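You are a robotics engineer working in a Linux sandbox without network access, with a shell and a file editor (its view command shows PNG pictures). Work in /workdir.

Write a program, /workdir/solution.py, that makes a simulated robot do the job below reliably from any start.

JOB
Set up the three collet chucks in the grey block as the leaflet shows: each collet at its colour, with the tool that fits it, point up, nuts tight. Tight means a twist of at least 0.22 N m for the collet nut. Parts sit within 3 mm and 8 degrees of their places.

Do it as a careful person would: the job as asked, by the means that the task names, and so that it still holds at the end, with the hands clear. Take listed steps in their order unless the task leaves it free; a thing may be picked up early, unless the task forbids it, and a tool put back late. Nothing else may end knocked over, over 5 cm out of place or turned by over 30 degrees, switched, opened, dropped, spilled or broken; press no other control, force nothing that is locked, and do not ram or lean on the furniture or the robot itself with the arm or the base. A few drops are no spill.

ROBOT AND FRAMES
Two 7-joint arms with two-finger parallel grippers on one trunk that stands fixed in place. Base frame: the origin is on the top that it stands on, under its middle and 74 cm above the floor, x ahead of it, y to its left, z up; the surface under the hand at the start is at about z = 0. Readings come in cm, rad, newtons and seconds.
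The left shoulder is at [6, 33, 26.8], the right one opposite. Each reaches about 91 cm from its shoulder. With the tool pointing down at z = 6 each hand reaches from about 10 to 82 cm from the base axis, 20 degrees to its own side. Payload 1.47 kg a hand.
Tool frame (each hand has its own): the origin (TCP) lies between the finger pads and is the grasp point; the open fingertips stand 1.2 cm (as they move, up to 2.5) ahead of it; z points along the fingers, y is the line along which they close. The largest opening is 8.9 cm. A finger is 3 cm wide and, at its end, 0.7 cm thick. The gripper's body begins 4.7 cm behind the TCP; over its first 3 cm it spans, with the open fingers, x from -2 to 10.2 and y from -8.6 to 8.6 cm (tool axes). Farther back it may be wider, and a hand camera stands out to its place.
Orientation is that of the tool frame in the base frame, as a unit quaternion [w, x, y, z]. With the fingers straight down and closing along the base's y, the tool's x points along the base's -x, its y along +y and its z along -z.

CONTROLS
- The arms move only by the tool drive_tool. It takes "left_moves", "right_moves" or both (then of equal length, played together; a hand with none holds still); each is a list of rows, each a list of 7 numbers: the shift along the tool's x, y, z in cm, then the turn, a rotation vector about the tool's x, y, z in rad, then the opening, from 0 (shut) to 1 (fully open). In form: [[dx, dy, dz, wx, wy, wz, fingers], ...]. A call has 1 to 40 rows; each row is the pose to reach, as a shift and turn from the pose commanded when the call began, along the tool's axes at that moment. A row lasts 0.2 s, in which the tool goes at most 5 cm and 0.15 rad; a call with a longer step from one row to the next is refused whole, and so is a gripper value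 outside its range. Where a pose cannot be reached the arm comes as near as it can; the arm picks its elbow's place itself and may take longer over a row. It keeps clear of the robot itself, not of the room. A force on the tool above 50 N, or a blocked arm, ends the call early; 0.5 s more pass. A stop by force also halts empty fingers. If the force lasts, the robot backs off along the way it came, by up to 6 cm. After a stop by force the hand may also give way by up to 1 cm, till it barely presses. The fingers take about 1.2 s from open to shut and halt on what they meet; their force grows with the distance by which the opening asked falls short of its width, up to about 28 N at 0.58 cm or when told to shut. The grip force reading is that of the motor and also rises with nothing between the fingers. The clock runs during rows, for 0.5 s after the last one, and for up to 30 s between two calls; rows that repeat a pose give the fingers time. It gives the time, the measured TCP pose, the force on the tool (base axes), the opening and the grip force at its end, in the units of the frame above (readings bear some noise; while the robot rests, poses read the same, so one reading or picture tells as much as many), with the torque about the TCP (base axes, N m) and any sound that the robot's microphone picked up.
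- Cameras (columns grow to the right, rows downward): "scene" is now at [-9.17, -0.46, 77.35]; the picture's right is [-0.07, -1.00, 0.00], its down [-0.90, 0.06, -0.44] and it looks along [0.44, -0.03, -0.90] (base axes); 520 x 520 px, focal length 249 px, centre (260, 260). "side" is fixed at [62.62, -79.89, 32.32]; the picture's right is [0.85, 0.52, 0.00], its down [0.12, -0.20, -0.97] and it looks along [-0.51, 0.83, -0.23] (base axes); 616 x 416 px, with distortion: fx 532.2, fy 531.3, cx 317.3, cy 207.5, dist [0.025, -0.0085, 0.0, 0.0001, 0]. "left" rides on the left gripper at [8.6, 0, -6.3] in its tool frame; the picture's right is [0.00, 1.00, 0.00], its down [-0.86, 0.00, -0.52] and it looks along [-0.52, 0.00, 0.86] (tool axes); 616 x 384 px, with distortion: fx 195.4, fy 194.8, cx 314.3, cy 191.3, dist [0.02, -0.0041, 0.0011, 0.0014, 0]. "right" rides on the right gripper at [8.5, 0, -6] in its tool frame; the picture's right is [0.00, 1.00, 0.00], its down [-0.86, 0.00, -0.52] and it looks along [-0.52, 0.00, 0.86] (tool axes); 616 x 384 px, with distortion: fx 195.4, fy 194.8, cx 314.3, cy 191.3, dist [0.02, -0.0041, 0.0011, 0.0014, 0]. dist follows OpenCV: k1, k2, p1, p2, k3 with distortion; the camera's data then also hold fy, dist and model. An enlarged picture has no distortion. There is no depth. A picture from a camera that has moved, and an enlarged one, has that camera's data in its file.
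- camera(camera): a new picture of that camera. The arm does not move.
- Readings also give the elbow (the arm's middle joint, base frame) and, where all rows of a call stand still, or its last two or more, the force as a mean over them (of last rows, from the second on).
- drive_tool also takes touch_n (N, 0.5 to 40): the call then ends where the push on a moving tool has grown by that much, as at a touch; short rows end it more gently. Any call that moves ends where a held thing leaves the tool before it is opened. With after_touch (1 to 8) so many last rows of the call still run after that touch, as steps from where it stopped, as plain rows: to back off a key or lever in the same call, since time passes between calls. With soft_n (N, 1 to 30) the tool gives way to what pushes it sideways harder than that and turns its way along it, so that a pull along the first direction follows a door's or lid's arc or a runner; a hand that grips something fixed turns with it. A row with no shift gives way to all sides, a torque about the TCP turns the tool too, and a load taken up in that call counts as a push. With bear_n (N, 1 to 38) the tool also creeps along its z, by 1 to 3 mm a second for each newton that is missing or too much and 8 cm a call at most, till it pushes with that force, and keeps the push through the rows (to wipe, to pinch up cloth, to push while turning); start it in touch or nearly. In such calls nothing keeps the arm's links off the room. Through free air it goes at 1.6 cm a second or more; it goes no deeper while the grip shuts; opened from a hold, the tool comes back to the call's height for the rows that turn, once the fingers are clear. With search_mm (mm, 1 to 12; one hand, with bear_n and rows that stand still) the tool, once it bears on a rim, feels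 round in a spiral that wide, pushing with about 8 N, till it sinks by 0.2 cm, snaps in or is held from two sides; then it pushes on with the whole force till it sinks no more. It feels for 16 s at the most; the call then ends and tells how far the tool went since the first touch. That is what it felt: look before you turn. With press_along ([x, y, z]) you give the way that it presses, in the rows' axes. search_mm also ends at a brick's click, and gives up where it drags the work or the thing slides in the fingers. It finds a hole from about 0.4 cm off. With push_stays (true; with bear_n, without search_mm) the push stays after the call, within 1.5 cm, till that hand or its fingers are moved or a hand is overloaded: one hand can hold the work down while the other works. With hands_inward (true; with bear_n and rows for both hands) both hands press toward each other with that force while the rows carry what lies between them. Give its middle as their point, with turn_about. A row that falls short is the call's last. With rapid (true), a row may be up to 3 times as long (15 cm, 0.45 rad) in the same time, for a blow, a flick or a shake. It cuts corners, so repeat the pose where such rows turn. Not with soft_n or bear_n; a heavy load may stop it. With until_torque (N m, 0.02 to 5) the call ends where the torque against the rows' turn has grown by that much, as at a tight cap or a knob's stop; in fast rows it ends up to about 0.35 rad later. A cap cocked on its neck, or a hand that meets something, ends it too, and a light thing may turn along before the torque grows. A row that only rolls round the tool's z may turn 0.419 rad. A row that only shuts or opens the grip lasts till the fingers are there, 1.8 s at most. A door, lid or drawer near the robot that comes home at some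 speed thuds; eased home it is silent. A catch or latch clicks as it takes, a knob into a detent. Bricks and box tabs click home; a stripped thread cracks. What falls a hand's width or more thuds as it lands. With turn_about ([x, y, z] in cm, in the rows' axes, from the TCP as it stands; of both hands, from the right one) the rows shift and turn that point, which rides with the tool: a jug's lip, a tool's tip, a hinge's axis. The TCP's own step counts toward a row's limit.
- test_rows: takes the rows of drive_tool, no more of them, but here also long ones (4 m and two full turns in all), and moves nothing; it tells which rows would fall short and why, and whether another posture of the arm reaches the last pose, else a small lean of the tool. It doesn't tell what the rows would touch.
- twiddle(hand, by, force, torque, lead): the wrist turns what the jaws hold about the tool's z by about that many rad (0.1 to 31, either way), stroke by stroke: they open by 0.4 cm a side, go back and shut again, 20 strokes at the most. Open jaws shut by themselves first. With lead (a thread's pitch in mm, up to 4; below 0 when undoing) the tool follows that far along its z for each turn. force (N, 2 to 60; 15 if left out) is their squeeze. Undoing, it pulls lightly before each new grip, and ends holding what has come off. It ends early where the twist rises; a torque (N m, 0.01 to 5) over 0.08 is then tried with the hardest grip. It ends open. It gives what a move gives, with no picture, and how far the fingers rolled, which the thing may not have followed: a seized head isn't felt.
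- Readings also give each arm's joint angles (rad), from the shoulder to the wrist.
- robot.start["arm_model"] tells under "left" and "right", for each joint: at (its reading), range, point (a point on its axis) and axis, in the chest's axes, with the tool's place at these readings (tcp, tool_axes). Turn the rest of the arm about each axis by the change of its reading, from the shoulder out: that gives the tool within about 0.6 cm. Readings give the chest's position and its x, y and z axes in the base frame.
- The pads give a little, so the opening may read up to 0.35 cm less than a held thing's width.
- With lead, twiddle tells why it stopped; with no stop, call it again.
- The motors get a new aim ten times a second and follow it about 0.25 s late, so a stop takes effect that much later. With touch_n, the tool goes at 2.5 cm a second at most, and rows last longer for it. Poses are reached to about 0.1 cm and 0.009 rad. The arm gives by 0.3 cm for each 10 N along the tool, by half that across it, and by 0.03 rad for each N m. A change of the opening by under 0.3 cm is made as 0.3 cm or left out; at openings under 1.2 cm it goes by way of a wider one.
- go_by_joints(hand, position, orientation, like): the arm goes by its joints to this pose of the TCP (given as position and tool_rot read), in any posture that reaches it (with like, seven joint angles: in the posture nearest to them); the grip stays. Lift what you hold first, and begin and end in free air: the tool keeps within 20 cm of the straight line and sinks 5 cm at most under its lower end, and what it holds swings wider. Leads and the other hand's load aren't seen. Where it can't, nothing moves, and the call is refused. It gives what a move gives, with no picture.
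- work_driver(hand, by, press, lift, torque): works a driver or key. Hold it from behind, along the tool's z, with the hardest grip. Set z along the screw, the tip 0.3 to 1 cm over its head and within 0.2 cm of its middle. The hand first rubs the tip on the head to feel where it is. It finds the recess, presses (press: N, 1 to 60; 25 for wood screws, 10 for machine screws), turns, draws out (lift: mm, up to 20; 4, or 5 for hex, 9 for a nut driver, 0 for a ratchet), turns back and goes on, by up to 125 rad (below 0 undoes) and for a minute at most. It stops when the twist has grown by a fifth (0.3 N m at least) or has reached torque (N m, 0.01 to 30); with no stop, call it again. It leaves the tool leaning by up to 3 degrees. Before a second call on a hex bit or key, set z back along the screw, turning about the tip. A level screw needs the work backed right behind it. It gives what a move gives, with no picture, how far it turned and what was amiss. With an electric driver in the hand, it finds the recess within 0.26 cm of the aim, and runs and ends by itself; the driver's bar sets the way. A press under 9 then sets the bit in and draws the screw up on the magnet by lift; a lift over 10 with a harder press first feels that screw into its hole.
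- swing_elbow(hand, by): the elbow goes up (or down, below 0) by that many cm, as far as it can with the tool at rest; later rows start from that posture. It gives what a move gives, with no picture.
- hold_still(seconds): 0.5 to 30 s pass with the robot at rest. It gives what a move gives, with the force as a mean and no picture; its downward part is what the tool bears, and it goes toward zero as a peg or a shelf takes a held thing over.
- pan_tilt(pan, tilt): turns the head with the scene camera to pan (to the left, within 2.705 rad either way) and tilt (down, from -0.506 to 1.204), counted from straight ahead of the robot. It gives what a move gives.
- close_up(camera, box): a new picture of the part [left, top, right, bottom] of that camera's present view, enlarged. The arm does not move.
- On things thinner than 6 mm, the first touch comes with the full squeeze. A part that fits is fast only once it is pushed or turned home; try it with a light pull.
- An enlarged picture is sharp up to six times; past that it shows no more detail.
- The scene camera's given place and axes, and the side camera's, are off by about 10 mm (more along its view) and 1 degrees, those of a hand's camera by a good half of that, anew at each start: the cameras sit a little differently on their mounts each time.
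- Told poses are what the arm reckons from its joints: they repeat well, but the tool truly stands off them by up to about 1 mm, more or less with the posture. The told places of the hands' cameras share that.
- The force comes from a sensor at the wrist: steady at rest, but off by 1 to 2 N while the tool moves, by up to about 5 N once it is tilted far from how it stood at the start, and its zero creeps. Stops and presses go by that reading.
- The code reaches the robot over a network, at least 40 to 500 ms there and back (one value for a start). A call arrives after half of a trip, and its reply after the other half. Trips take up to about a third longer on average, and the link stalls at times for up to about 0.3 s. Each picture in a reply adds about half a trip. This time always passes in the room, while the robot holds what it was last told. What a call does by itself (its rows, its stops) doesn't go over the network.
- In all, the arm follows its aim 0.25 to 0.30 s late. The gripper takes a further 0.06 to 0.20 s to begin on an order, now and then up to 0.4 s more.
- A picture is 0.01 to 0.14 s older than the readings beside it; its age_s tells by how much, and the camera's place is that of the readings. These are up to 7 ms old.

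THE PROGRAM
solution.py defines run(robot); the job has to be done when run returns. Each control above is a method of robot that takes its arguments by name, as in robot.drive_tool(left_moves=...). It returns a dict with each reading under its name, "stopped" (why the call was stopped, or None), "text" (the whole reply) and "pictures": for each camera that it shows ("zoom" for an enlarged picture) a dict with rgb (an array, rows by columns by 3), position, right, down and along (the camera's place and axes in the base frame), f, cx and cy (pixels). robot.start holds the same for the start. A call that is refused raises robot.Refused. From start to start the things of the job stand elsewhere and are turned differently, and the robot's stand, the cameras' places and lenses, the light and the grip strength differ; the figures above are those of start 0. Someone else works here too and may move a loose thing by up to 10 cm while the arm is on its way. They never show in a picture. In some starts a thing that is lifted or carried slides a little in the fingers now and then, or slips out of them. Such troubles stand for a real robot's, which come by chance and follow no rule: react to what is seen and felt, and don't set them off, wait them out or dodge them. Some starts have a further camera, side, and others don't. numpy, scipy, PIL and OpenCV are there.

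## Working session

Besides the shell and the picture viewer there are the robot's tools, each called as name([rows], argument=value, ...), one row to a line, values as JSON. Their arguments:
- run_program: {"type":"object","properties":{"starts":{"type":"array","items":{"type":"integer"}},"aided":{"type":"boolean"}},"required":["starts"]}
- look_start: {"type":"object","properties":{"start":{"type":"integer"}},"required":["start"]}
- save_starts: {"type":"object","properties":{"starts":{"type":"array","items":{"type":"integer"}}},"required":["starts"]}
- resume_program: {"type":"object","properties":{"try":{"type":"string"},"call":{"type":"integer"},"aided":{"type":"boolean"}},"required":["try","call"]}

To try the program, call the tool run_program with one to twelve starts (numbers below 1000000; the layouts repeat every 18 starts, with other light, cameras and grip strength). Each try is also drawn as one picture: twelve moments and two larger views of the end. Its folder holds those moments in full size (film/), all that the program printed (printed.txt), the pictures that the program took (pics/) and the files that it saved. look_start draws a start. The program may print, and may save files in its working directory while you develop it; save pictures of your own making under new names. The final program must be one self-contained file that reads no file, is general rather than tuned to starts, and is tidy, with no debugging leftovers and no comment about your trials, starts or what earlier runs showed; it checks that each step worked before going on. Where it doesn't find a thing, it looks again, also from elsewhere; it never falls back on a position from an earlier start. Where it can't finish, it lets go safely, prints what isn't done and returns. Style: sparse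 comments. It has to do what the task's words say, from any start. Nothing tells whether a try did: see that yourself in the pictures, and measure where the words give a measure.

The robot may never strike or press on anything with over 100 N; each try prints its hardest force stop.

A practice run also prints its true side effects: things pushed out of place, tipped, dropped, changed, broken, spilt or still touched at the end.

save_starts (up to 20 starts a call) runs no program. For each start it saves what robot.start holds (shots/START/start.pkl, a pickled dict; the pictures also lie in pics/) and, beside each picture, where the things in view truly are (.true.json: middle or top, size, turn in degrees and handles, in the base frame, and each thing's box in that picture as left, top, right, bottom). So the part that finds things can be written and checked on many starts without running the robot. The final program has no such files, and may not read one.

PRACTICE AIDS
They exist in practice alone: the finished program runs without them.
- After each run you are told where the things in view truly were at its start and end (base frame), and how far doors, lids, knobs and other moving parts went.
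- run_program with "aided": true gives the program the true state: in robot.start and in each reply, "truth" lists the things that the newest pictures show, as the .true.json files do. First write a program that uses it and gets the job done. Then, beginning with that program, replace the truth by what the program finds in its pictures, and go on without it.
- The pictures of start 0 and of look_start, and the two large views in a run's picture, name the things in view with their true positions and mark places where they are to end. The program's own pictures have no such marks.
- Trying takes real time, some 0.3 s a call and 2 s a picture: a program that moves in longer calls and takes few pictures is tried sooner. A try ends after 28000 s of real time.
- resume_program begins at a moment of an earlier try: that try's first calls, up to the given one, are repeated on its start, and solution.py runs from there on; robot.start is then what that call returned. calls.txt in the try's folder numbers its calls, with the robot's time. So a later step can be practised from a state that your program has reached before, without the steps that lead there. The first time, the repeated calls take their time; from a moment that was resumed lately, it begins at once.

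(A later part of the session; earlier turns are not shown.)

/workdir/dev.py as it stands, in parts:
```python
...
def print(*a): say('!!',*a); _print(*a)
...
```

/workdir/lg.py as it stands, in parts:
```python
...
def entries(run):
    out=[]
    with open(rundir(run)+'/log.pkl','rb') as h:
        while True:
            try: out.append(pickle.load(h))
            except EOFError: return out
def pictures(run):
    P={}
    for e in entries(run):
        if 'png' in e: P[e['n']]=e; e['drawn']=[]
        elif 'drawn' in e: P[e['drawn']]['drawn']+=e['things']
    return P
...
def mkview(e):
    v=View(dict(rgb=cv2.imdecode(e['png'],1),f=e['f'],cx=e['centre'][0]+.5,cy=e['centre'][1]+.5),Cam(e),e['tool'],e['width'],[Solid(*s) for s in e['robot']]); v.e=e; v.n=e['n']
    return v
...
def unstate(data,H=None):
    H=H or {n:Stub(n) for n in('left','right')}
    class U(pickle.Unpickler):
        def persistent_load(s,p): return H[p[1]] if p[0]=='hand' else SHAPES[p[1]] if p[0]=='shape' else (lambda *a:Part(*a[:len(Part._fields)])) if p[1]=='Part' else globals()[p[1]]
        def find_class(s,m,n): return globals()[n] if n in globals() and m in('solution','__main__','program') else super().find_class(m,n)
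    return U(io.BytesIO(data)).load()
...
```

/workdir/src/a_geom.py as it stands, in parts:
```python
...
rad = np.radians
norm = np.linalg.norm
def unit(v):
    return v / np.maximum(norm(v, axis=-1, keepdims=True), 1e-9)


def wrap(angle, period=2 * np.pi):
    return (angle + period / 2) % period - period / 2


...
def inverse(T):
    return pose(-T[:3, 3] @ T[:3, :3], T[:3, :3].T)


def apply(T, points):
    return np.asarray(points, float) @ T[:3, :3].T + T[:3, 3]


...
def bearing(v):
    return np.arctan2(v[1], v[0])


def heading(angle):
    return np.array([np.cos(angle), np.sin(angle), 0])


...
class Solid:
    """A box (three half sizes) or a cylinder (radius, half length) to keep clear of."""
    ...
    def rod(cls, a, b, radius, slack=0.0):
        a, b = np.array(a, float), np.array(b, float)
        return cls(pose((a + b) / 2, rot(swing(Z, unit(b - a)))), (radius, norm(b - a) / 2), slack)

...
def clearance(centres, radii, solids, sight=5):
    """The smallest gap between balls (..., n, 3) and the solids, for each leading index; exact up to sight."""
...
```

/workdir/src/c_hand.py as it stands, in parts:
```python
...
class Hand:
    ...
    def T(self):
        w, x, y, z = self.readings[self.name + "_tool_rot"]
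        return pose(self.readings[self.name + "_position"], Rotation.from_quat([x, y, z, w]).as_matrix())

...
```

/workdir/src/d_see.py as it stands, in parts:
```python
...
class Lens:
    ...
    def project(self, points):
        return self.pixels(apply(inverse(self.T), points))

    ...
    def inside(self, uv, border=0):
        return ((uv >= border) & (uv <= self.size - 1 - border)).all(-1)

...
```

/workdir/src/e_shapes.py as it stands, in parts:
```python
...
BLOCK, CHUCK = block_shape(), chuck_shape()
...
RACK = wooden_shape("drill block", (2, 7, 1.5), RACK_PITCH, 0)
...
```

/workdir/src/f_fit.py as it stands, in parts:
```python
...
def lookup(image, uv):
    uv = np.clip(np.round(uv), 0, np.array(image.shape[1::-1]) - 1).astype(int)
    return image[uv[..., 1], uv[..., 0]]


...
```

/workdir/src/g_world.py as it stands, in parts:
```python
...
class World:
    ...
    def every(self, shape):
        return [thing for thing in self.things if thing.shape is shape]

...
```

View /workdir/v/a.png

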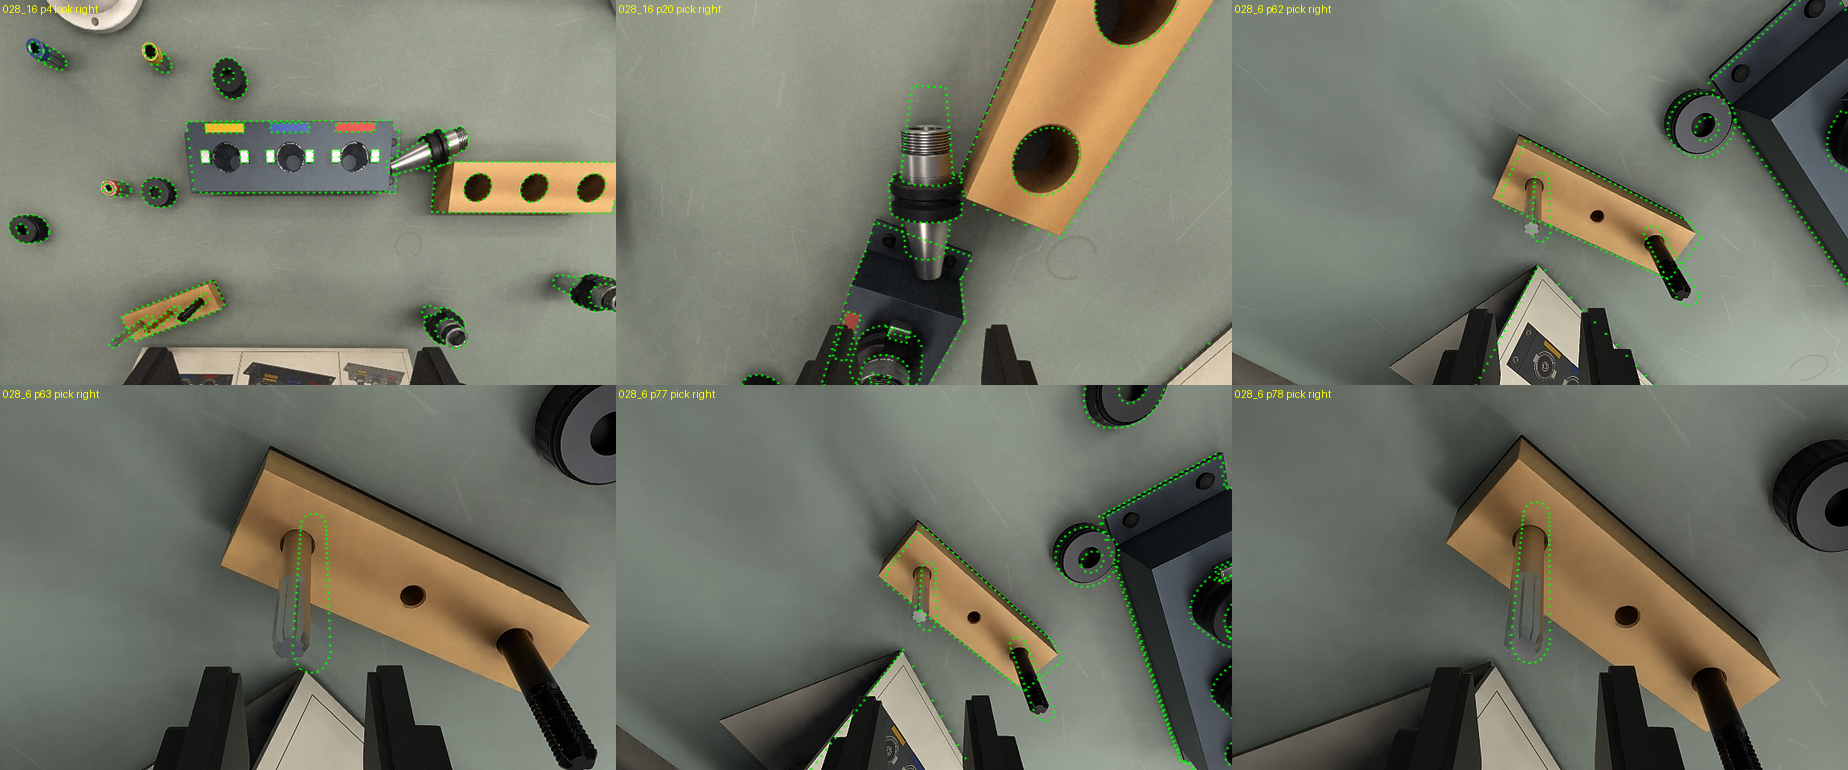

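```bash
cd /workdir && python3 dbg.py 028_16:20:chuck 028_6:62:drill_block; grep -n "observe\|go approach\|refine gold\|refine drill" runs/028_start6/say.txt | sed -n 1,45p | cut -c1-200; python3 - <<'E'
from lg import *
for e in entries('028_6'):
    if 'png' in e:
        W=unstate(e['state'])[0]['world']
        r=W.every(RACK)
        t=[t for t in e['truth'] or [] if t['name']=='drill block']
        if r and t and e['n']<66 and e['tag'].startswith(('pick','look')): print(e['n'],r[0].T[:2,3],round(r[0].error,2),t[0]['centre'],t[0]['yaw'],np.degrees(bearing(r[0].T[:,0])).round(1))
E
```

```text
== 028_16 20
  match chuck 1 [28.02  2.62  2.36] up -0.0 gain 14.8 share 1.02 seen 1.00 clut 0.06
spots nut [[316.0, 200.0], [303.0, 135.0], [303.0, 264.0], [277.0, 380.0]]
  match chuck 24 [24.53 13.28  1.43] up 0.2 gain 12.9 share 0.89 seen 1.00 clut 0.06
  match chuck 1 [24.59 13.11  1.43] up 0.2 gain 12.6 share 0.90 seen 1.00 clut 0.06
  match chuck 12 [26.33  7.07  0.  ] up 1.0 gain 4.6 share 0.60 seen 1.00 clut 0.18
  match chuck 1 [26.2   7.42  0.  ] up 1.0 gain 5.2 share 0.58 seen 1.00 clut 0.18
  refine chuck [23.92 13.29  2.18] sup 0.52
  match chuck 24 [31.78  4.94  1.43] up 0.2 gain 2.0 share 0.24 seen 1.00 clut 0.01
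  match chuck 1 [31.78  4.94  1.43] up 0.2 gain 1.8 share 0.23 seen 1.00 clut 0.01
  match chuck 12 [25.51  4.08  0.  ] up 1.0 gain 1.3 share 0.20 seen 1.00 clut 0.00
  match chuck 1 [25.51  4.08  0.  ] up 1.0 gain 1.4 share 0.20 seen 1.00 clut 0.01
  match chuck 24 [33.12 -7.69  1.43] up 0.2 gain 1.7 share 0.22 seen 0.92 clut -0.00
  match chuck 1 [32.96 -7.76  1.43] up 0.2 gain 1.6 share 0.20 seen 0.87 clut -0.00
  match chuck 12 [27.77 -5.96  0.  ] up 1.0 gain 1.3 share 0.17 seen 0.54 clut -0.00
  match chuck 1 [27.7 -5.7  0. ] up 1.0 gain 1.4 share 0.17 seen 0.58 clut -0.00
missing []
== 028_6 62
  match drill block 1 [ 36.69 -33.24   0.  ] up 1.0 gain 60.2 share 0.98 seen 1.00 clut 0.04
spots chuck carrier []
missing []
3:[15 p4 28s] observe eye [32. -8. 42.] missing ['nut', 'blue collet', 'yellow collet']
6:[18 p5 43s] observe eye [ 4. -1. 41.] missing ['nut', 'blue collet']
9:[21 p6 51s] observe eye [ 23. -40.  41.] missing []
11:[21 p6 52s] go approach right FAILED
18:[43 p11 92s] go approach left [16.4 23.   4.2] yaw 80 pitch 24 cost 3.2
19:[45 p12 94s] observe eye [19. 17. 25.] missing []
34:[66 p17 134s] go approach left [ 22.  -12.5  10.9] yaw 15 pitch 0 cost 0.0
48:[92 p20 180s] go approach left [ 22.  -12.5  10.9] yaw 75 pitch 0 cost 0.0
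56:[106 p22 212s] go approach left [31.8 -7.6  9.4] yaw 45 pitch 0 cost 0.0
57:[108 p23 215s] observe eye [ 26. -14.  28.] missing []
71:[136 p28 269s] go approach right [ 22.3 -19.9  11.1] yaw -135 pitch -15 cost 0.4
87:[167 p32 335s] go approach right [ 22.3 -19.9  11.1] yaw -150 pitch -15 cost 0.4
95:[183 p34 376s] go approach right [28.2  6.3  9.4] yaw 180 pitch 0 cost 0.0
96:[185 p35 379s] observe eye [37.  6. 28.] missing []
109:[207 p40 419s] go approach right [ 22.  -27.2  11.2] yaw -120 pitch -15 cost 0.4
117:[221 p42 450s] go approach right [ 18.  -40.9   5.1] yaw 150 pitch -30 cost 1.8
119:[223 p43 452s] observe eye [ 27. -46.  18.] missing []
128:[237 p46 478s] go approach right [ 17.8 -50.1   5. ] yaw 150 pitch -15 cost 0.9
129:[239 p47 479s] observe eye [ 26. -55.  21.] missing []
135:[253 p49 498s] observe eye [ 32. -40.  36.] missing []
136:[257 p49 503s] go approach right [ 33.7 -45.5   3. ] yaw -179 pitch -15 cost 2.9
137:[259 p50 506s] observe eye [ 44. -46.  19.] missing []
146:[278 p53 540s] go approach right [  4.5 -19.    5.1] yaw -120 pitch -40 cost 2.2
147:[280 p54 541s] observe eye [ 10. -10.  17.] missing []
156:[294 p57 567s] go approach right [ 36.5 -33.3   8.5] yaw 120 pitch 0 cost 0.0
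158:[296 p58 570s] observe eye [ 40. -41.  26.] missing []
159:[298 p59 574s]  refine gold drill sup 0.81 [ 36.71 -33.16   0.5 ] true-est [-0.01  0.06  0.  ] tilt 0/0.0
167:[310 p61 601s] go approach right [ 38.  -37.2   8.5] yaw 45 pitch 0 cost 0.0
168:[312 p62 602s] observe eye [ 32. -43.  26.] missing []
173:[318 p64 609s] observe eye [ 40. -42.  35.] missing []
174:[320 p64 614s] go approach right [ 38.  -37.2   8.5] yaw 45 pitch 0 cost 0.0
175:[322 p65 616s] observe eye [ 32. -43.  26.] missing []
180:[328 p67 622s] observe eye [ 40. -42.  35.] missing []
181:[330 p67 627s] go approach right [ 38.  -37.2   8.5] yaw 45 pitch 0 cost 0.0
182:[332 p68 628s] observe eye [ 32. -43.  26.] missing []
187:[338 p70 635s] observe eye [ 40. -42.  35.] missing []
188:[340 p70 639s] go approach right [ 38.  -37.2   8.5] yaw 45 pitch 0 cost 0.0
189:[342 p71 641s] observe eye [ 32. -43.  26.] missing []
194:[348 p73 648s] observe eye [ 40. -42.  35.] missing []
195:[350 p73 652s] go approach right [ 38.  -37.2   8.5] yaw 45 pitch 0 cost 0.0
196:[352 p74 654s] observe eye [ 32. -43.  26.] missing []
201:[358 p76 661s] observe eye [ 40. -42.  35.] missing []
202:[360 p76 665s] go approach right [ 38.  -37.2   8.5] yaw 60 pitch 0 cost 0.0
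204:[362 p77 667s] observe eye [ 33. -44.  26.] missing []
209:[368 p79 673s] observe eye [ 40. -42.  35.] missing []
6 [ 36.48 -33.27] 0.44 [36.7, -33.1, 1.5] -72.0 18.3
17 [ 36.48 -33.27] 0.44 [36.7, -33.1, 1.5] -72.0 18.3
20 [ 36.48 -33.27] 0.44 [36.7, -33.1, 1.5] -72.0 18.3
23 [ 36.48 -33.27] 0.44 [36.7, -33.1, 1.5] -72.0 18.3
24 [ 36.48 -33.27] 0.44 [36.7, -33.1, 1.5] -72.0 18.3
27 [ 36.48 -33.27] 0.44 [36.7, -33.1, 1.5] -72.0 18.3
28 [ 36.48 -33.27] 0.44 [36.7, -33.1, 1.5] -72.0 18.3
31 [ 36.48 -33.27] 0.44 [36.7, -33.1, 1.5] -72.0 18.3
32 [ 36.48 -33.27] 0.44 [36.7, -33.1, 1.5] -72.0 18.3
35 [ 36.48 -33.27] 0.44 [36.7, -33.1, 1.5] -72.0 18.3
36 [ 36.48 -33.27] 0.44 [36.7, -33.1, 1.5] -72.0 18.3
39 [ 36.48 -33.27] 0.44 [36.7, -33.1, 1.5] -72.0 18.3
40 [ 36.48 -33.27] 0.44 [36.7, -33.1, 1.5] -72.0 18.3
43 [ 36.48 -33.27] 0.44 [36.7, -33.1, 1.5] -72.0 18.3
44 [ 36.48 -33.27] 0.44 [36.7, -33.1, 1.5] -72.0 18.3
47 [ 36.48 -33.27] 0.44 [36.7, -33.1, 1.5] -72.0 18.3
48 [ 36.48 -33.27] 0.44 [36.7, -33.1, 1.5] -72.0 18.3
49 [ 36.48 -33.27] 0.44 [36.7, -33.1, 1.5] -72.0 18.3
50 [ 36.48 -33.27] 0.44 [36.7, -33.1, 1.5] -72.0 18.3
51 [ 36.48 -33.27] 0.44 [36.7, -33.1, 1.5] -72.0 18.3
54 [ 36.48 -33.27] 0.44 [36.7, -33.1, 1.5] -72.0 18.3
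55 [ 36.48 -33.27] 0.44 [36.7, -33.1, 1.5] -72.0 18.3
58 [ 36.48 -33.27] 0.44 [36.7, -33.1, 1.5] -72.0 18.3
59 [ 36.51 -32.65] 0.18 [36.7, -33.1, 1.5] -72.0 18.4
62 [ 36.51 -32.65] 0.18 [36.7, -33.1, 1.5] -72.0 18.4
63 [ 36.51 -32.65] 0.18 [36.7, -33.1, 1.5] -72.0 18.4
64 [ 36.51 -32.65] 0.18 [36.7, -33.1, 1.5] -72.0 18.4
65 [ 36.51 -32.65] 0.18 [36.7, -33.1, 1.5] -72.0 18.4
```

```bash
cd /workdir && for s in 0 3 6 7 13 16; do echo "== $s"; grep -n "refine chuck\|SIGHT chuck\|too high\|GRIP.*yaw\|SEARCH\|anew" runs/028_start$s/say.txt | sed -e 's/true-est/te/g' | cut -c1-170 | cut -d' ' -f2,4- ; done | head -120
```

```text
== 0
p8  refine chuck sup 0.79 [23.75  7.28  1.51] te [-0.05 -0.05 -0.07] tilt 79/80.9 yaw -15.6
p9  GRIP prior te [-0.09  0.02  0.11] tilt 1/0.1 yaw -27.9 | post te [-0.05  0.02  0.11] tilt 1/0.1 yaw -27.8
p10  SIGHT chuck sup 0.71 dz 0.93 te [ 0.04 -0.06 -0.05] tilt 1/0.0 yaw 0.7
p11  SIGHT chuck sup 0.72 dz 0.68 te [ 0.01 -0.07  0.2 ] tilt 1/0.0 yaw 1.1
p11 !! red: the chuck stands too high
p12  GRIP prior te [ 0.03 -0.04 -0.16] tilt 1/0.1 yaw 0.7 | post te [ 0.06 -0.04 -0.15] tilt 1/0.1 yaw 0.7
p13  SIGHT chuck sup 0.69 dz 0.01 te [-0.02  0.03  0.07] tilt 1/0.0 yaw 3.4
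p15  refine chuck sup 0.84 [21.97 19.77  0.  ] te [ 0.03 -0.07  0.  ] tilt 0/0.0 yaw -0.0
p16  GRIP prior te [ 0.02  0.02 -0.03] tilt 0/0.4 yaw -0.1 | post te [ 0.01  0.02 -0.08] tilt 0/0.4 yaw 0.2
p17  SIGHT chuck sup 0.84 dz -0.03 te [-0.   -0.12  0.11] tilt 1/0.0 yaw -1.9
p19  refine chuck sup 0.77 [14.3  20.57  0.  ] te [ 0.   -0.07  0.  ] tilt 0/0.0 yaw -0.1
p20  GRIP prior te [-0.02  0.05  0.02] tilt 1/0.2 yaw 0.2 | post te [-0.    0.05  0.03] tilt 1/0.2 yaw -0.0
p21  SIGHT chuck sup 0.72 dz 0.03 te [-0.03 -0.08  0.05] tilt 0/0.0 yaw 0.2
== 3
p17  refine chuck sup 0.84 [ 39.07 -22.6    0.  ] te [ 0.03 -0.    0.  ] tilt 0/0.0 yaw 0.7
p18  GRIP prior te [-0.06 -0.05 -0.04] tilt 0/0.1 yaw -0.2 | post te [-0.05 -0.05 -0.04] tilt 0/0.1 yaw -0.3
p19  SIGHT chuck sup 0.76 dz -0.05 te [0.04 0.02 0.13] tilt 1/0.0 yaw -3.0
p21  refine chuck sup 0.75 [12.85 -1.05  0.  ] te [ 0.15  0.05 -0.  ] tilt 0/0.0 yaw -0.1
p22  GRIP prior te [ 0.14 -0.04  0.02] tilt 0/0.0 yaw -0.1 | post te [ 0.12 -0.04 -0.04] tilt 0/0.1 yaw 1.5
p23  SIGHT chuck sup 0.72 dz 0.02 te [0.07 0.03 0.06] tilt 1/0.0 yaw -0.2
p25  refine chuck sup 0.84 [43.31 -5.27  0.  ] te [-0.01 -0.03  0.  ] tilt 0/0.0 yaw -0.3
p26  GRIP prior te [ 0.   -0.06 -0.02] tilt 0/0.4 yaw 0.3 | post te [ 0.01 -0.06 -0.02] tilt 0/0.4 yaw 0.6
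p27  SIGHT chuck sup 0.82 dz 0.01 te [0.02 0.09 0.07] tilt 0/0.0 yaw -0.7
p38 !! yellow: the yellow collet has to be taken anew for the yellow place
p65 !! blue: the nut has to be taken anew for the blue place
== 6
p13  refine chuck sup 0.79 [12.63 17.67  0.9 ] te [-0.01  0.01 -0.11] tilt 75/74.2 yaw 52.4
p14  GRIP prior te [-0.21 -0.06  0.38] tilt 5/0.3 yaw 79.7 | post te [-0.1  -0.06  0.15] tilt 5/6.0 yaw 80.3
p15  GRIP prior te [-0.15 -0.02  0.17] tilt 2/0.2 yaw 80.8 | post te [-0.15 -0.02  0.11] tilt 2/0.2 yaw 81.3
p16  SIGHT chuck sup 0.72 dz 0.88 te [ 0.02 -0.03  0.  ] tilt 0/0.0 yaw -5.7
p17  SIGHT chuck sup 0.76 dz 0.86 te [ 0.07 -0.04  0.02] tilt 0/0.0 yaw -22.6
p17 !! red: the chuck stands too high
p18  GRIP prior te [-0.05  0.06  0.03] tilt 0/0.0 yaw -23.2 | post te [-0.04  0.06  0.05] tilt 0/0.0 yaw -23.9
p19  SIGHT chuck sup 0.71 dz 0.88 te [0.01 0.11 0.  ] tilt 0/0.0 yaw -0.6
p20  SIGHT chuck sup 0.73 dz 0.86 te [0.02 0.14 0.02] tilt 0/0.0 yaw -1.1
p20 !! red: the chuck stands too high
p21  GRIP prior te [-0.07  0.04  0.01] tilt 0/0.0 yaw 2.0 | post te [-0.07  0.04  0.02] tilt 0/0.1 yaw 0.9
p22  SIGHT chuck sup 0.78 dz 0.03 te [-0.04  0.05  0.05] tilt 0/0.0 yaw 2.6
p24  refine chuck sup 0.86 [31.99 -7.55  0.  ] te [0.01 0.05 0.  ] tilt 0/0.0 yaw 0.6
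p25  GRIP prior te [-0.12  0.01  0.06] tilt 0/0.4 yaw 4.2 | post te [-0.11  0.01  0.05] tilt 0/0.4 yaw 2.1
p26  SIGHT chuck sup 0.71 dz 0.81 te [-0.04  0.02  0.07] tilt 0/0.0 yaw 59.1
p27  SIGHT chuck sup 0.64 dz 0.79 te [-0.05  0.02  0.09] tilt 0/0.0 yaw 59.1
p28  SIGHT chuck sup 0.65 dz 0.78 te [-0.04 -0.02  0.1 ] tilt 0/0.0 yaw 41.7
p28 !! blue: the chuck stands too high
p29  GRIP prior te [-0.05 -0.05 -0.01] tilt 1/0.1 yaw 56.0 | post te [-0.04 -0.05 -0.02] tilt 1/0.1 yaw 56.9
p30  SIGHT chuck sup 0.70 dz 0.84 te [-0.04  0.01  0.04] tilt 0/0.0 yaw 6.6
p31  SIGHT chuck sup 0.64 dz 0.78 te [-0.03 -0.01  0.1 ] tilt 0/0.0 yaw -0.4
p32  SIGHT chuck sup 0.65 dz 0.77 te [-0.01  0.03  0.11] tilt 0/0.0 yaw -0.7
p32 !! blue: the chuck stands too high
p33  GRIP prior te [-0.01  0.   -0.03] tilt 0/0.2 yaw 6.1 | post te [-0.01  0.   -0.03] tilt 0/0.2 yaw 3.2
p34  SIGHT chuck sup 0.73 dz -0.05 te [-0.06  0.02  0.13] tilt 1/0.0 yaw -0.7
p36  refine chuck sup 0.90 [28.47  6.29  0.  ] te [-0.07  0.01  0.  ] tilt 0/0.0 yaw 0.4
p37  GRIP prior te [-0.   -0.02  0.01] tilt 0/0.4 yaw 0.2 | post te [ 0.01 -0.02  0.01] tilt 0/0.4 yaw -0.1
p38  SIGHT chuck sup 0.75 dz 0.94 te [ 0.03 -0.09 -0.06] tilt 0/0.0 yaw 0.8
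p39  SIGHT chuck sup 0.69 dz 1.17 te [-0.02 -0.04 -0.29] tilt 0/0.0 yaw -66.2
p40  SIGHT chuck sup 0.58 dz 0.77 te [-0.04 -0.06  0.11] tilt 0/0.0 yaw -14.8
p40 !! yellow: the chuck stands too high
p41  GRIP prior te [-0.02 -0.03  0.06] tilt 1/0.1 yaw 0.8 | post te [-0.06 -0.03  0.02] tilt 1/0.1 yaw 0.6
p42  SIGHT chuck sup 0.69 dz 0.02 te [-0.05 -0.01  0.06] tilt 0/0.0 yaw -0.4
== 7
p16  refine chuck sup 0.78 [22.44  5.68  0.86] te [ 0.01  0.04 -0.  ] tilt 74/73.7 yaw -20.0
p17  GRIP prior te [-0.03  0.01  0.04] tilt 1/0.3 yaw 45.2 | post te [-0.04  0.01  0.01] tilt 1/0.3 yaw 44.6
p18  SIGHT chuck sup 0.72 dz 0.92 te [ 0.11  0.03 -0.04] tilt 0/0.0 yaw -15.0
p19  SIGHT chuck sup 0.64 dz 0.88 te [ 0.03 -0.    0.  ] tilt 0/0.0 yaw -14.3
p20  SIGHT chuck sup 0.65 dz 0.72 te [-0.01 -0.02  0.16] tilt 0/0.0 yaw 80.7
p20 !! red: the chuck stands too high
p21  GRIP prior te [ 0.13 -0.03 -0.02] tilt 0/0.2 yaw -15.2 | post te [ 0.09 -0.03 -0.08] tilt 0/0.2 yaw -15.0
p22  SIGHT chuck sup 0.68 dz 0.72 te [ 0.09 -0.17  0.16] tilt 0/0.0 yaw -27.5
p23  SIGHT chuck sup 0.80 dz 0.80 te [-0.03 -0.1   0.08] tilt 0/0.0 yaw 0.9
p23 !! red: the chuck stands too high
p24  GRIP prior te [ 0.16 -0.01 -0.07] tilt 0/0.2 yaw 0.7 | post te [ 0.15 -0.01 -0.08] tilt 0/0.1 yaw 0.3
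p25  SIGHT chuck sup 0.81 dz -0.05 te [ 0.   -0.04  0.13] tilt 1/0.0 yaw -2.2
p27  refine chuck sup 0.89 [32.11  6.27  0.  ] te [-0.01 -0.07  0.  ] tilt 0/0.0 yaw 0.6
p28  GRIP prior te [-0.01 -0.02 -0.  ] tilt 1/0.1 yaw 0.0 | post te [ 0.01 -0.02 -0.02] tilt 1/0.0 yaw 0.2
p29  SIGHT chuck sup 0.82 dz -0.04 te [ 0.02 -0.03  0.12] tilt 1/0.0 yaw -4.7
p31  refine chuck sup 0.77 [37.63 27.7   0.  ] te [-0.03 -0.   -0.  ] tilt 0/0.0 yaw -0.4
p32  GRIP prior te [ 0.03  0.07 -0.02] tilt 0/0.3 yaw -0.2 | post te [ 0.02  0.07 -0.04] tilt 0/0.3 yaw 0.1
p33  SIGHT chuck sup 0.78 dz -0.10 te [0.06 0.   0.18] tilt 1/0.0 yaw 0.3
p48 SEARCH 05] None
p51 !! red: the gold drill stands too high
== 13
p9  refine chuck sup 0.84 [40.89  4.47  0.  ] te [0.11 0.03 0.  ] tilt 0/0.0 yaw 0.8
p10  GRIP prior te [-0.07  0.04  0.01] tilt 0/0.2 yaw -0.0 | post te [-0.06  0.04  0.01] tilt 0/0.2 yaw -0.1
p11  SIGHT chuck sup 0.85 dz 0.06 te [-0.   -0.09  0.02] tilt 1/0.0 yaw -1.5
p18  refine chuck sup 0.77 [35.72 22.66  0.  ] te [0.08 0.04 0.  ] tilt 0/0.0 yaw 0.3
p19  GRIP prior te [-0.01 -0.12 -0.02] tilt 1/0.1 yaw 0.1 | post te [-0.   -0.12 -0.02] tilt 1/0.1 yaw 0.2
p20  SIGHT chuck sup 0.80 dz 0.00 te [ 0.06 -0.01  0.08] tilt 1/0.0 yaw -4.0
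p22  refine chuck sup 0.77 [43.1  21.73  0.  ] te [-0.    0.07  0.  ] tilt 0/0.0 yaw -0.2
p23  GRIP prior te [ 0.06  0.02 -0.01] tilt 1/0.3 yaw -0.0 | post te [ 0.06  0.02 -0.02] tilt 1/0.3 yaw -0.2
p24  SIGHT chuck sup 0.74 dz -0.05 te [ 0.01 -0.01  0.13] tilt 1/0.0 yaw -0.1
== 16
p13  refine chuck sup 0.87 [48.26 10.32  0.  ] te [ 0.04 -0.02  0.  ] tilt 0/0.0 yaw -0.0
p14  GRIP prior te [ 0.04 -0.05 -0.06] tilt 0/0.3 yaw -1.0 | post te [ 0.05 -0.05 -0.07] tilt 0/0.3 yaw -1.0
p15  SIGHT chuck sup 0.78 dz -0.01 te [0.02 0.03 0.09] tilt 0/0.0 yaw -0.6
p17  refine chuck sup 0.84 [43.59 29.38  0.  ] te [0.01 0.02 0.  ] tilt 0/0.0 yaw 0.6
p18  GRIP prior te [ 0.02 -0.02  0.04] tilt 0/0.1 yaw 0.8 | post te [ 0.02 -0.02  0.02] tilt 0/0.1 yaw 0.7
p19  SIGHT chuck sup 0.83 dz 0.01 te [-0.01 -0.03  0.07] tilt 1/0.0 yaw 0.5
```

```bash
cd /workdir && grep -v "GRIP\|TEST\|SIGHT" runs/028_start6/say.txt | sed -n 1,100p | cut -c1-170 | cut -d' ' -f2,4-
```

```text
p-1 go look right [38.7 -8.1 33.7] yaw -0 pitch 15 cost 0.2
p3 mount [ 8.53  0.33 -6.44] 0.96
p4 observe eye [32. -8. 42.] missing ['nut', 'blue collet', 'yellow collet']
p4 go look right [ 7.6 -8.  34.6] yaw -60 pitch 0 cost 0.8
p5  refine grey block sup 0.94 [ 21.85 -19.76  -0.  ] 
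p5 observe eye [ 4. -1. 41.] missing ['nut', 'blue collet']
p5 go look right [ 16.  -43.6  34.6] yaw -150 pitch 0 cost 0.8
p6  refine grey block sup 0.85 [ 22.07 -19.8   -0.  ] 
p6 observe eye [ 23. -40.  41.] missing []
p6 ===== fill red 0
p6 go approach right FAILED
p6 go look left [20.8 24.5 29.6] yaw 30 pitch 15 cost 0.2
p10 mount [ 8.86 -0.43 -6.38] 0.95
p11 REFUSED go_by_joints [16.4 23.  15.9] it found no way there; nothing moved
p11 REFUSED go_by_joints [16.3 23.2 29.9] it found no way there; nothing moved
p11 go approach left [16.4 23.   4.2] yaw 80 pitch 24 cost 3.2
p12 observe eye [19. 17. 25.] missing []
p13  refine chuck sup 0.79 [12.63 17.67  0.9 ] true-est [-0.01  0.01 -0.11] tilt 75/74.2 yaw 52.4
p13 go insert left [ 20.6 -12.3   9.6] yaw -3 pitch -46 cost 2.5
p14  fit chuck sup 0.88 foot [ 22.89 -12.57  11.83] d [-0.56 -0.13  0.71] deg [ 1.5 -4.5 -0.2]
p14  fit grey block sup 0.88 foot [ 21.98 -19.94  -0.  ] d [ 0.05 -0.04  0.  ] deg [0.  0.  0.2]
p14 go insert left [ 20.7 -12.4   9.9] yaw -3 pitch -41 cost 2.5
p15  fit chuck sup 0.87 foot [ 22.09 -12.61  11.88] d [-0.07 -0.14  0.13] deg [ 1.6  1.5 -0.2]
p15  fit grey block sup 0.88 foot [ 21.95 -19.97  -0.  ] d [-0.01 -0.03  0.  ] deg [ 0.  0. -0.]
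p15  feel False tcp [ 20.66 -12.42   9.36] foot [ 21.93 -12.45   1.56] F [0.4, -0.2, -3.4] w 4.59
p16 go look left [ 17.3 -12.   20.2] yaw -0 pitch -15 cost 0.5
p17 !! red: the chuck stands too high
p17 go approach left [ 22.  -12.5  10.9] yaw 15 pitch 0 cost 0.0
p17 go insert left [ 21.9 -12.5  11.5] yaw 107 pitch 0 cost 0.0
p18  fit chuck sup 0.79 foot [ 21.96 -12.41  11.87] d [-0.02  0.01  0.07] deg [-0.1  1.1 -1.5]
p18  fit grey block sup 0.95 foot [ 22.06 -20.11  -0.  ] d [ 0.1  -0.14  0.  ] deg [ 0.   0.  -0.1]
p18  feel False tcp [ 22.09 -12.61  10.84] foot [ 22.08 -12.58   1.49] F [-0.1, 0.1, -2.3] w 3.04
p18  feel False tcp [ 22.06 -12.68  10.85] foot [ 22.05 -12.63   1.5 ] F [0.3, 0.0, -2.5] w 3.04
p18  feel False tcp [ 22.04 -12.59  10.84] foot [ 22.02 -12.55   1.49] F [0.1, 0.2, -2.8] w 3.04
p18  feel False tcp [ 22.06 -12.61  10.84] foot [ 22.05 -12.58   1.49] F [0.1, 0.3, -2.2] w 3.04
p18  feel False tcp [ 22.03 -12.58  10.83] foot [ 22.   -12.56   1.48] F [0.4, -0.1, -2.0] w 3.0
p19 go look left [ 21.6 -17.2  20.2] yaw 90 pitch -15 cost 0.5
p20 !! red: the chuck stands too high
p20 go approach left [ 22.  -12.5  10.9] yaw 75 pitch 0 cost 0.0
p20 go insert left [ 22.  -12.6  11.5] yaw 108 pitch -0 cost 0.0
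p21  fit chuck sup 0.80 foot [ 22.03 -12.56  11.93] d [-0.01  0.03  0.07] deg [-0.2  1.2 -2.3]
p21  fit grey block sup 0.96 foot [ 22.04 -20.14  -0.  ] d [-0.01 -0.06 -0.  ] deg [ 0.  0. -0.]
p21  feel False tcp [ 22.03 -12.59  10.02] foot [ 22.05 -12.57   0.68] F [0.8, 0.1, -2.9] w 3.0
p22 ===== fill blue 0
p22 go approach left [31.8 -7.6  9.4] yaw 45 pitch 0 cost 0.0
p23 observe eye [ 26. -14.  28.] missing []
p24  refine chuck sup 0.86 [31.99 -7.55  0.  ] true-est [0.01 0.05 0.  ] tilt 0/0.0 yaw 0.6
p24 go insert left [ 22.1 -20.1  11.5] yaw 174 pitch 0 cost 2.5
p25  fit chuck sup 0.88 foot [ 21.92 -20.14  11.97] d [-0.07  0.03  0.1 ] deg [-0.3  0.4 -4. ]
p25  fit grey block sup 0.96 foot [ 22.17 -20.04  -0.  ] d [ 0.13  0.09 -0.  ] deg [ 0.   0.  -0.2]
p25  feel False tcp [ 22.24 -20.09  10.9 ] foot [ 22.19 -20.12   1.52] F [0.6, 0.4, -2.8] w 3.04
p26 go look left [ 26.8 -20.5  20.2] yaw 180 pitch -15 cost 0.5
p27 go look left [ 26.4 -18.1  20.2] yaw -150 pitch -15 cost 0.5
p28 !! blue: the chuck stands too high
p28 go approach right [ 22.3 -19.9  11.1] yaw -135 pitch -15 cost 0.4
p28 go insert right [ 22.4 -20.1  11.8] yaw 161 pitch -15 cost 0.0
p29  fit chuck sup 0.78 foot [ 22.04 -19.97  11.87] d [-0.08 -0.05  0.14] deg [0.6 0.7 1.6]
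p29  fit grey block sup 0.96 foot [ 22.07 -20.02  -0.  ] d [-0.09  0.03  0.  ] deg [ 0.   0.  -0.1]
p29  feel False tcp [ 22.25 -20.11  11.1 ] foot [ 21.99 -20.02   1.42] F [0.1, -0.4, -3.1] w 3.0
p29  feel False tcp [ 22.39 -20.13  11.1 ] foot [ 22.13 -20.06   1.42] F [0.2, -0.2, -3.0] w 3.0
p29  feel False tcp [ 22.33 -20.12  11.08] foot [ 22.08 -20.02   1.4 ] F [0.4, 0.0, -3.2] w 3.0
p29  feel False tcp [ 22.33 -20.06  11.09] foot [ 22.1  -20.     1.41] F [0.4, 0.2, -3.2] w 3.0
p29  feel False tcp [ 22.39 -20.13  11.11] foot [ 22.09 -20.01   1.43] F [0.1, 0.0, -3.2] w 3.0
p30 go look right [ 27.  -19.7  20.1] yaw 180 pitch -15 cost 0.5
p31 go look right [ 26.2 -17.3  20.1] yaw -150 pitch -15 cost 0.5
p32 !! blue: the chuck stands too high
p32 go approach right [ 22.3 -19.9  11.1] yaw -150 pitch -15 cost 0.4
p32 go insert right [ 22.3 -20.1  11.8] yaw 165 pitch -15 cost 0.0
p33  fit chuck sup 0.96 foot [ 22.12 -19.97  11.94] d [ 0.   -0.02  0.03] deg [-1.4  0.7 -5.8]
p33  fit grey block sup 0.95 foot [ 22.13 -20.02  -0.  ] d [0.05 0.   0.  ] deg [ 0.  0. -0.]
p33  feel False tcp [ 22.28 -20.12  10.52] foot [ 22.07 -20.05   0.87] F [0.8, 0.0, -4.1] w 3.0
p34 ===== fill yellow 0
p34 go approach right [28.2  6.3  9.4] yaw 180 pitch 0 cost 0.0
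p35 observe eye [37.  6. 28.] missing []
p36  refine chuck sup 0.90 [28.47  6.29  0.  ] true-est [-0.07  0.01  0.  ] tilt 0/0.0 yaw 0.4
p36 go insert right [ 22.1 -27.5  11.5] yaw -38 pitch 0 cost 2.5
p37  fit chuck sup 0.81 foot [ 22.11 -27.5   11.97] d [-0.03  0.01  0.04] deg [ 0.   0.4 -0.4]
p37  fit grey block sup 0.90 foot [ 21.89 -19.94  -0.  ] d [-0.24  0.08  0.  ] deg [0.  0.  0.2]
p37  feel False tcp [ 21.92 -27.46  10.89] foot [ 21.91 -27.45   1.5 ] F [0.3, 0.0, -3.5] w 3.07
p38 go look right [ 26.  -24.7  20.1] yaw -150 pitch -15 cost 0.5
p39 go look right [ 26.9 -27.1  20.1] yaw 180 pitch -15 cost 0.5
p40 !! yellow: the chuck stands too high
p40 go approach right [ 22.  -27.2  11.2] yaw -120 pitch -15 cost 0.4
p40 go insert right [ 22.2 -27.5  11.8] yaw 166 pitch -15 cost 0.0
p41  fit chuck sup 0.96 foot [ 21.95 -27.48  11.82] d [0.07 0.03 0.11] deg [-0.3  1.2 -0.3]
p41  fit grey block sup 0.75 foot [ 22.19 -20.01  -0.  ] d [ 0.28 -0.06  0.  ] deg [ 0.   0.  -0.2]
p41  feel False tcp [ 22.29 -27.55  10.42] foot [ 22.05 -27.49   0.71] F [1.1, 0.0, -2.9] w 3.0
p42 ===== fill red 1
p42 go approach right [ 18.  -40.9   5.1] yaw 150 pitch -30 cost 1.8
p43  refine grey block sup 0.66 [ 22.12 -20.31  -0.  ] 
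p43 observe eye [ 27. -46.  18.] missing []
p44  refine red collet sup 0.94 [ 17.63 -40.65   0.  ] true-est [-0.03  0.05  0.  ] tilt 0/0.0
p44 go insert right [ 22.6 -12.3  14.2] yaw -150 pitch -30 cost 0.0
p45  fit red collet sup 0.86 foot [ 21.94 -12.73  13.64] d [-0.1   0.    0.09] deg [ 0.2 -1.3 -0.1]
p45  fit stack sup 0.68 foot [ 22.02 -12.51  -0.  ] d [-0.01  0.12 -0.  ] deg [ 0.   0.  -0.3]
p45  feel False tcp [ 22.54 -12.16  13.16] foot [ 22.02 -12.5    8.02] F [1.2, 0.8, 0.5] w 1.95
p46 ===== fill blue 1
p46 go approach right [ 17.8 -50.1   5. ] yaw 150 pitch -15 cost 0.9
p47 observe eye [ 26. -55.  21.] missing []
p48  refine blue collet sup 0.94 [ 17.56 -50.21   0.  ] true-est [-0.06  0.01  0.  ] tilt 0/0.0
```

```bash
cd /workdir && python3 lg.py 028_6:13,14,16,17,26,27 028_7:18,20,22 cols=3 gamma=0.6
```

```text
(no output)
```

View /workdir/v/a.png

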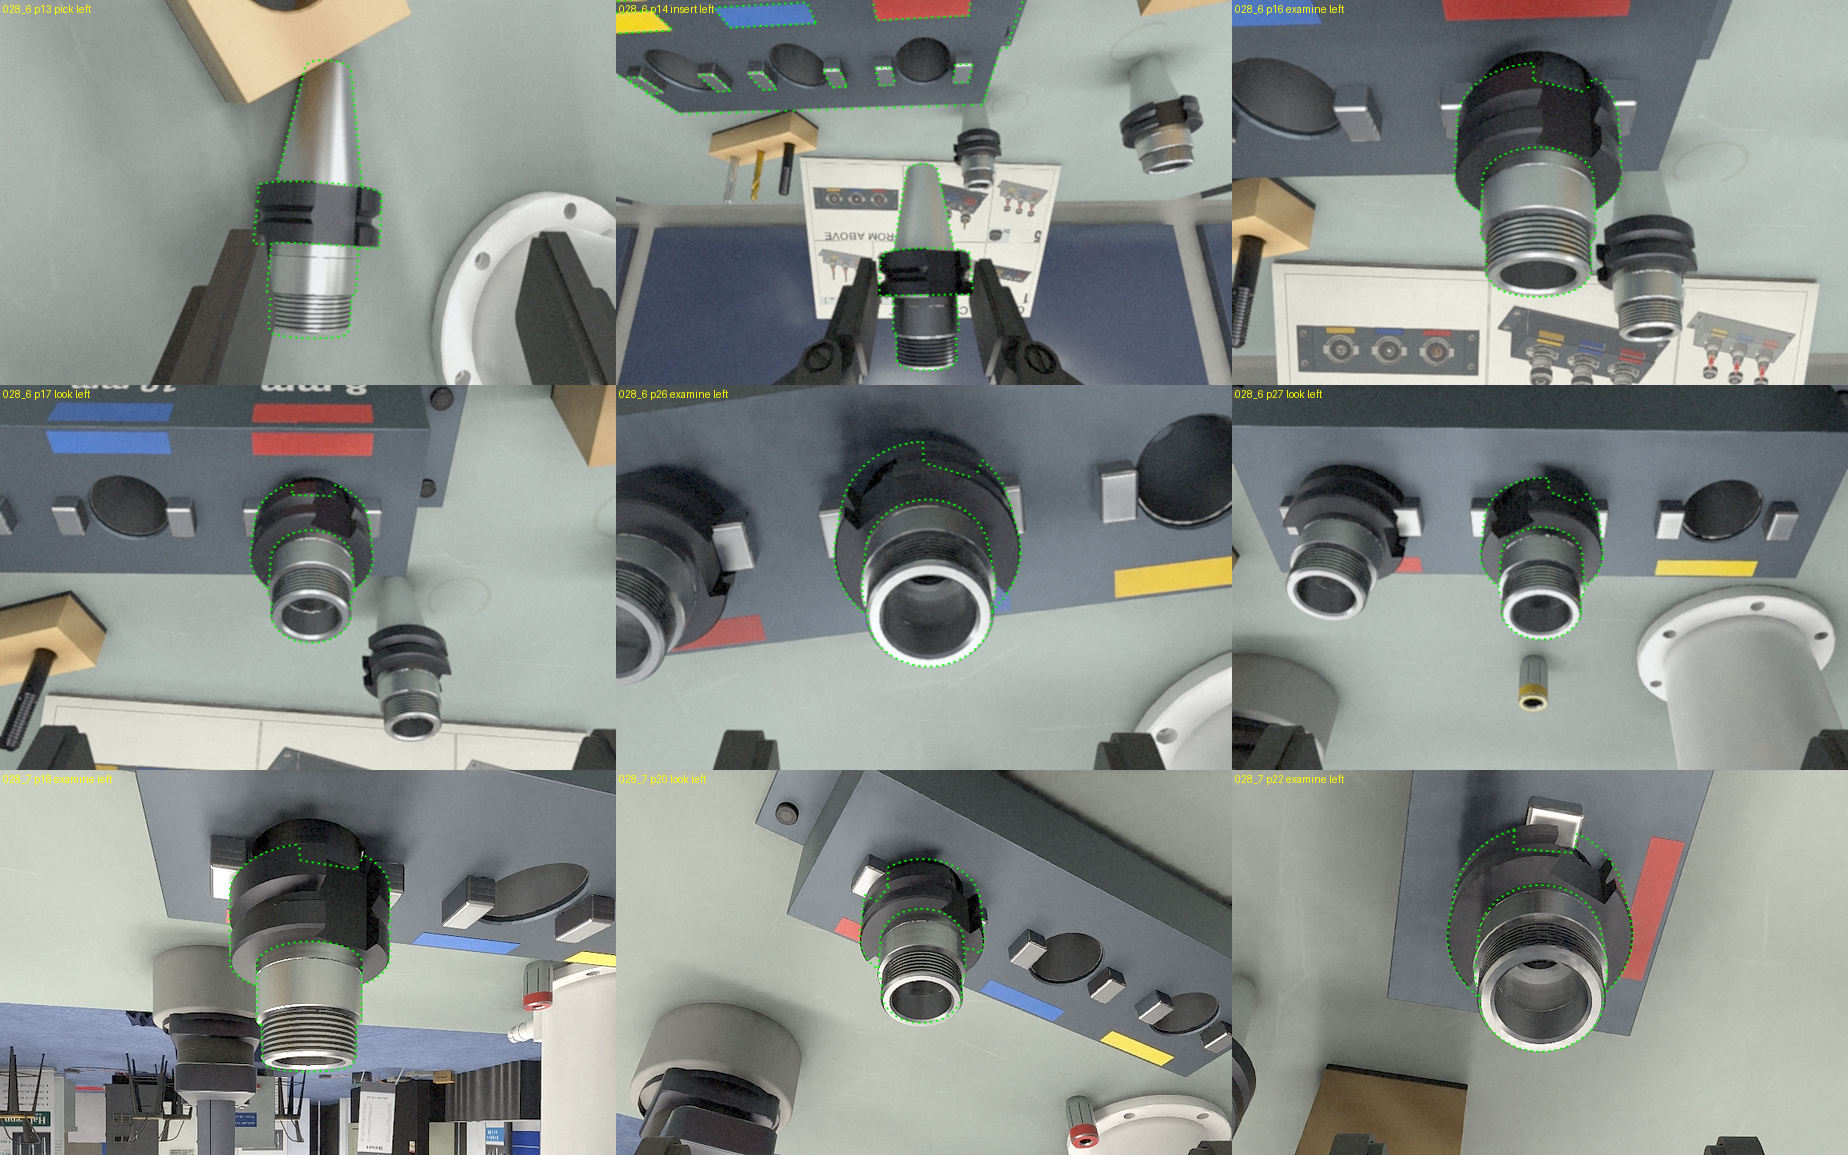

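```bash
cd /workdir && cat > s1.py <<'E'
from lg import *
def slot_scores(view, T, hidden=None, cap=0.05):
    light = np.log(cv2.GaussianBlur(view.tones.mean(2), (0, 0), 1) + 0.03)
    outward, eye = np.array([heading(rad(a)) for a in range(360)]), apply(inverse(T), view.T[:3, 3])
    shank, score = [Solid.rod(2 * Z, 9.6 * Z, 1.55)], 0
    for radius, z, normal in [(r, z, side * Z) for r in (1.85, 2.05) for z, side in ((6.7, 1), (4.8, -1))] + [(2.3, z, outward) for z in (5.0, 6.5)]:
        ring = radius * outward + z * Z
        rays, uv = unit(eye - ring), view.project(apply(T, ring)).astype(np.float32)
        seen = ((rays * normal).sum(1) > 0.2) & (clearance(np.linspace(ring, ring + 5 * rays, 12, axis=1), 0, shank) > 0.08) & view.inside(uv, 2)
        if hidden is not None: seen &= ~lookup(hidden, uv)
        change = np.abs(gaussian_filter1d(cv2.remap(light, uv[None, :, 0], uv[None, :, 1], cv2.INTER_LINEAR)[0], 1.5, order=1, mode="wrap"))
        change = gaussian_filter1d(np.sqrt(np.minimum(change, cap)/cap) * seen + 0.3*~seen, 1.5, mode="wrap")
        half = round(np.degrees(np.arcsin(0.805 / radius)))
        score = score + sum(np.roll(change, -a) for a in (90 - half, 90 + half, 270 - half, 270 + half))
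    return score[:180]
cases=[]
for run in ['028_0','028_3','028_6','028_7','028_13','028_16']:
    for n,e in pictures(run).items():
        for s,T in e['drawn']:
            name=s if isinstance(s,str) else s[0]
            if name=='chuck' and len(e['drawn'])<4 and T[2,2]>.9:
                m=apply(T,CHUCK.middle); c=[t for t in e['truth'] if t['name']=='collet chuck']; t=min(c,key=lambda t:norm(t['centre']-m))
                if norm(t['centre']-m)<1: cases.append((run,n,e,T,wrap(rad(t['yaw']+90)-bearing(T[:,0]),np.pi)*57.3))
V=[mkview(c[2]) for c in cases]
for cap in (0.03,0.06,0.12):
  out=[]
  for (run,n,e,T,true),v in zip(cases,V):
    s=slot_scores(v,T,v.blocked,cap); k=s.argmax(); far=np.abs(wrap(np.arange(180)-k,180))>10
    out.append((run,n,e['tag'].split()[0],round(true),round(wrap(k-true,180)),round(s[k]-s[far].max(),2)))
  print(cap,len(out),'bad',[o for o in out if abs(o[4])>3])
  print('rms good',np.sqrt(np.mean([o[4]**2 for o in out if abs(o[4])<=6])),'margins',np.percentile([o[5] for o in out if abs(o[4])<=6],(5,25,50)))
E
python3 s1.py
```

```text
0.03 77 bad [('028_0', 9, 'insert', -28, 88, np.float64(0.4)), ('028_0', 19, 'pick', 0, -48, np.float64(0.33)), ('028_0', 20, 'insert', 0, 45, np.float64(0.3)), ('028_0', 21, 'examine', 0, 33, np.float64(0.19)), ('028_3', 22, 'insert', 3, -68, np.float64(1.26)), ('028_3', 25, 'pick', 0, -48, np.float64(0.35)), ('028_3', 26, 'insert', 1, 54, np.float64(0.25)), ('028_3', 27, 'examine', -1, 30, np.float64(0.13)), ('028_6', 18, 'insert', -25, 47, np.float64(0.57)), ('028_6', 25, 'insert', 0, -59, np.float64(0.48)), ('028_6', 33, 'insert', 0, 40, np.float64(0.7)), ('028_6', 39, 'look', -66, 41, np.float64(0.68)), ('028_6', 41, 'insert', 0, -78, np.float64(0.79)), ('028_7', 17, 'insert', 44, 46, np.float64(0.16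)), ('028_7', 20, 'look', 81, 44, np.float64(0.41)), ('028_7', 22, 'examine', -28, 25, np.float64(0.19)), ('028_7', 31, 'pick', 0, -49, np.float64(0.17)), ('028_7', 32, 'insert', 0, 89, np.float64(0.03)), ('028_7', 33, 'examine', 0, 25, np.float64(0.21)), ('028_13', 10, 'insert', 0, -39, np.float64(0.01)), ('028_13', 23, 'insert', 0, 52, np.float64(0.78)), ('028_16', 14, 'insert', -1, 43, np.float64(0.49)), ('028_16', 18, 'insert', 1, -44, np.float64(0.2))]
rms good 1.3123346456686351 margins [0.26 0.69 1.19]
0.06 77 bad [('028_0', 9, 'insert', -28, 89, np.float64(0.31)), ('028_0', 10, 'examine', 1, -4, np.float64(0.99)), ('028_0', 19, 'pick', 0, -47, np.float64(0.38)), ('028_0', 20, 'insert', 0, 45, np.float64(0.43)), ('028_3', 22, 'insert', 3, -68, np.float64(1.01)), ('028_3', 26, 'insert', 1, 54, np.float64(0.05)), ('028_6', 18, 'insert', -25, 47, np.float64(0.32)), ('028_6', 25, 'insert', 0, -59, np.float64(0.01)), ('028_6', 39, 'look', -66, 41, np.float64(0.2)), ('028_6', 41, 'insert', 0, -30, np.float64(0.19)), ('028_7', 20, 'look', 81, 48, np.float64(0.02)), ('028_7', 32, 'insert', 0, 89, np.float64(0.17)), ('028_16', 14, 'insert', -1, 42, np.float64(0.25))]
rms good 1.0884003788199381 margins [0.27 0.91 1.67]
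0.12 77 bad [('028_0', 9, 'insert', -28, 89, np.float64(0.14)), ('028_0', 10, 'examine', 1, -4, np.float64(1.34)), ('028_0', 20, 'insert', 0, 45, np.float64(0.19)), ('028_3', 22, 'insert', 3, -68, np.float64(0.37)), ('028_3', 26, 'insert', 1, 22, np.float64(0.05)), ('028_6', 14, 'insert', 81, -30, np.float64(0.02)), ('028_6', 41, 'insert', 0, -30, np.float64(0.25)), ('028_7', 20, 'look', 81, -5, np.float64(0.3)), ('028_7', 32, 'insert', 0, 10, np.float64(0.0))]
rms good 1.2011898862615946 margins [0.19 1.12 1.62]
```

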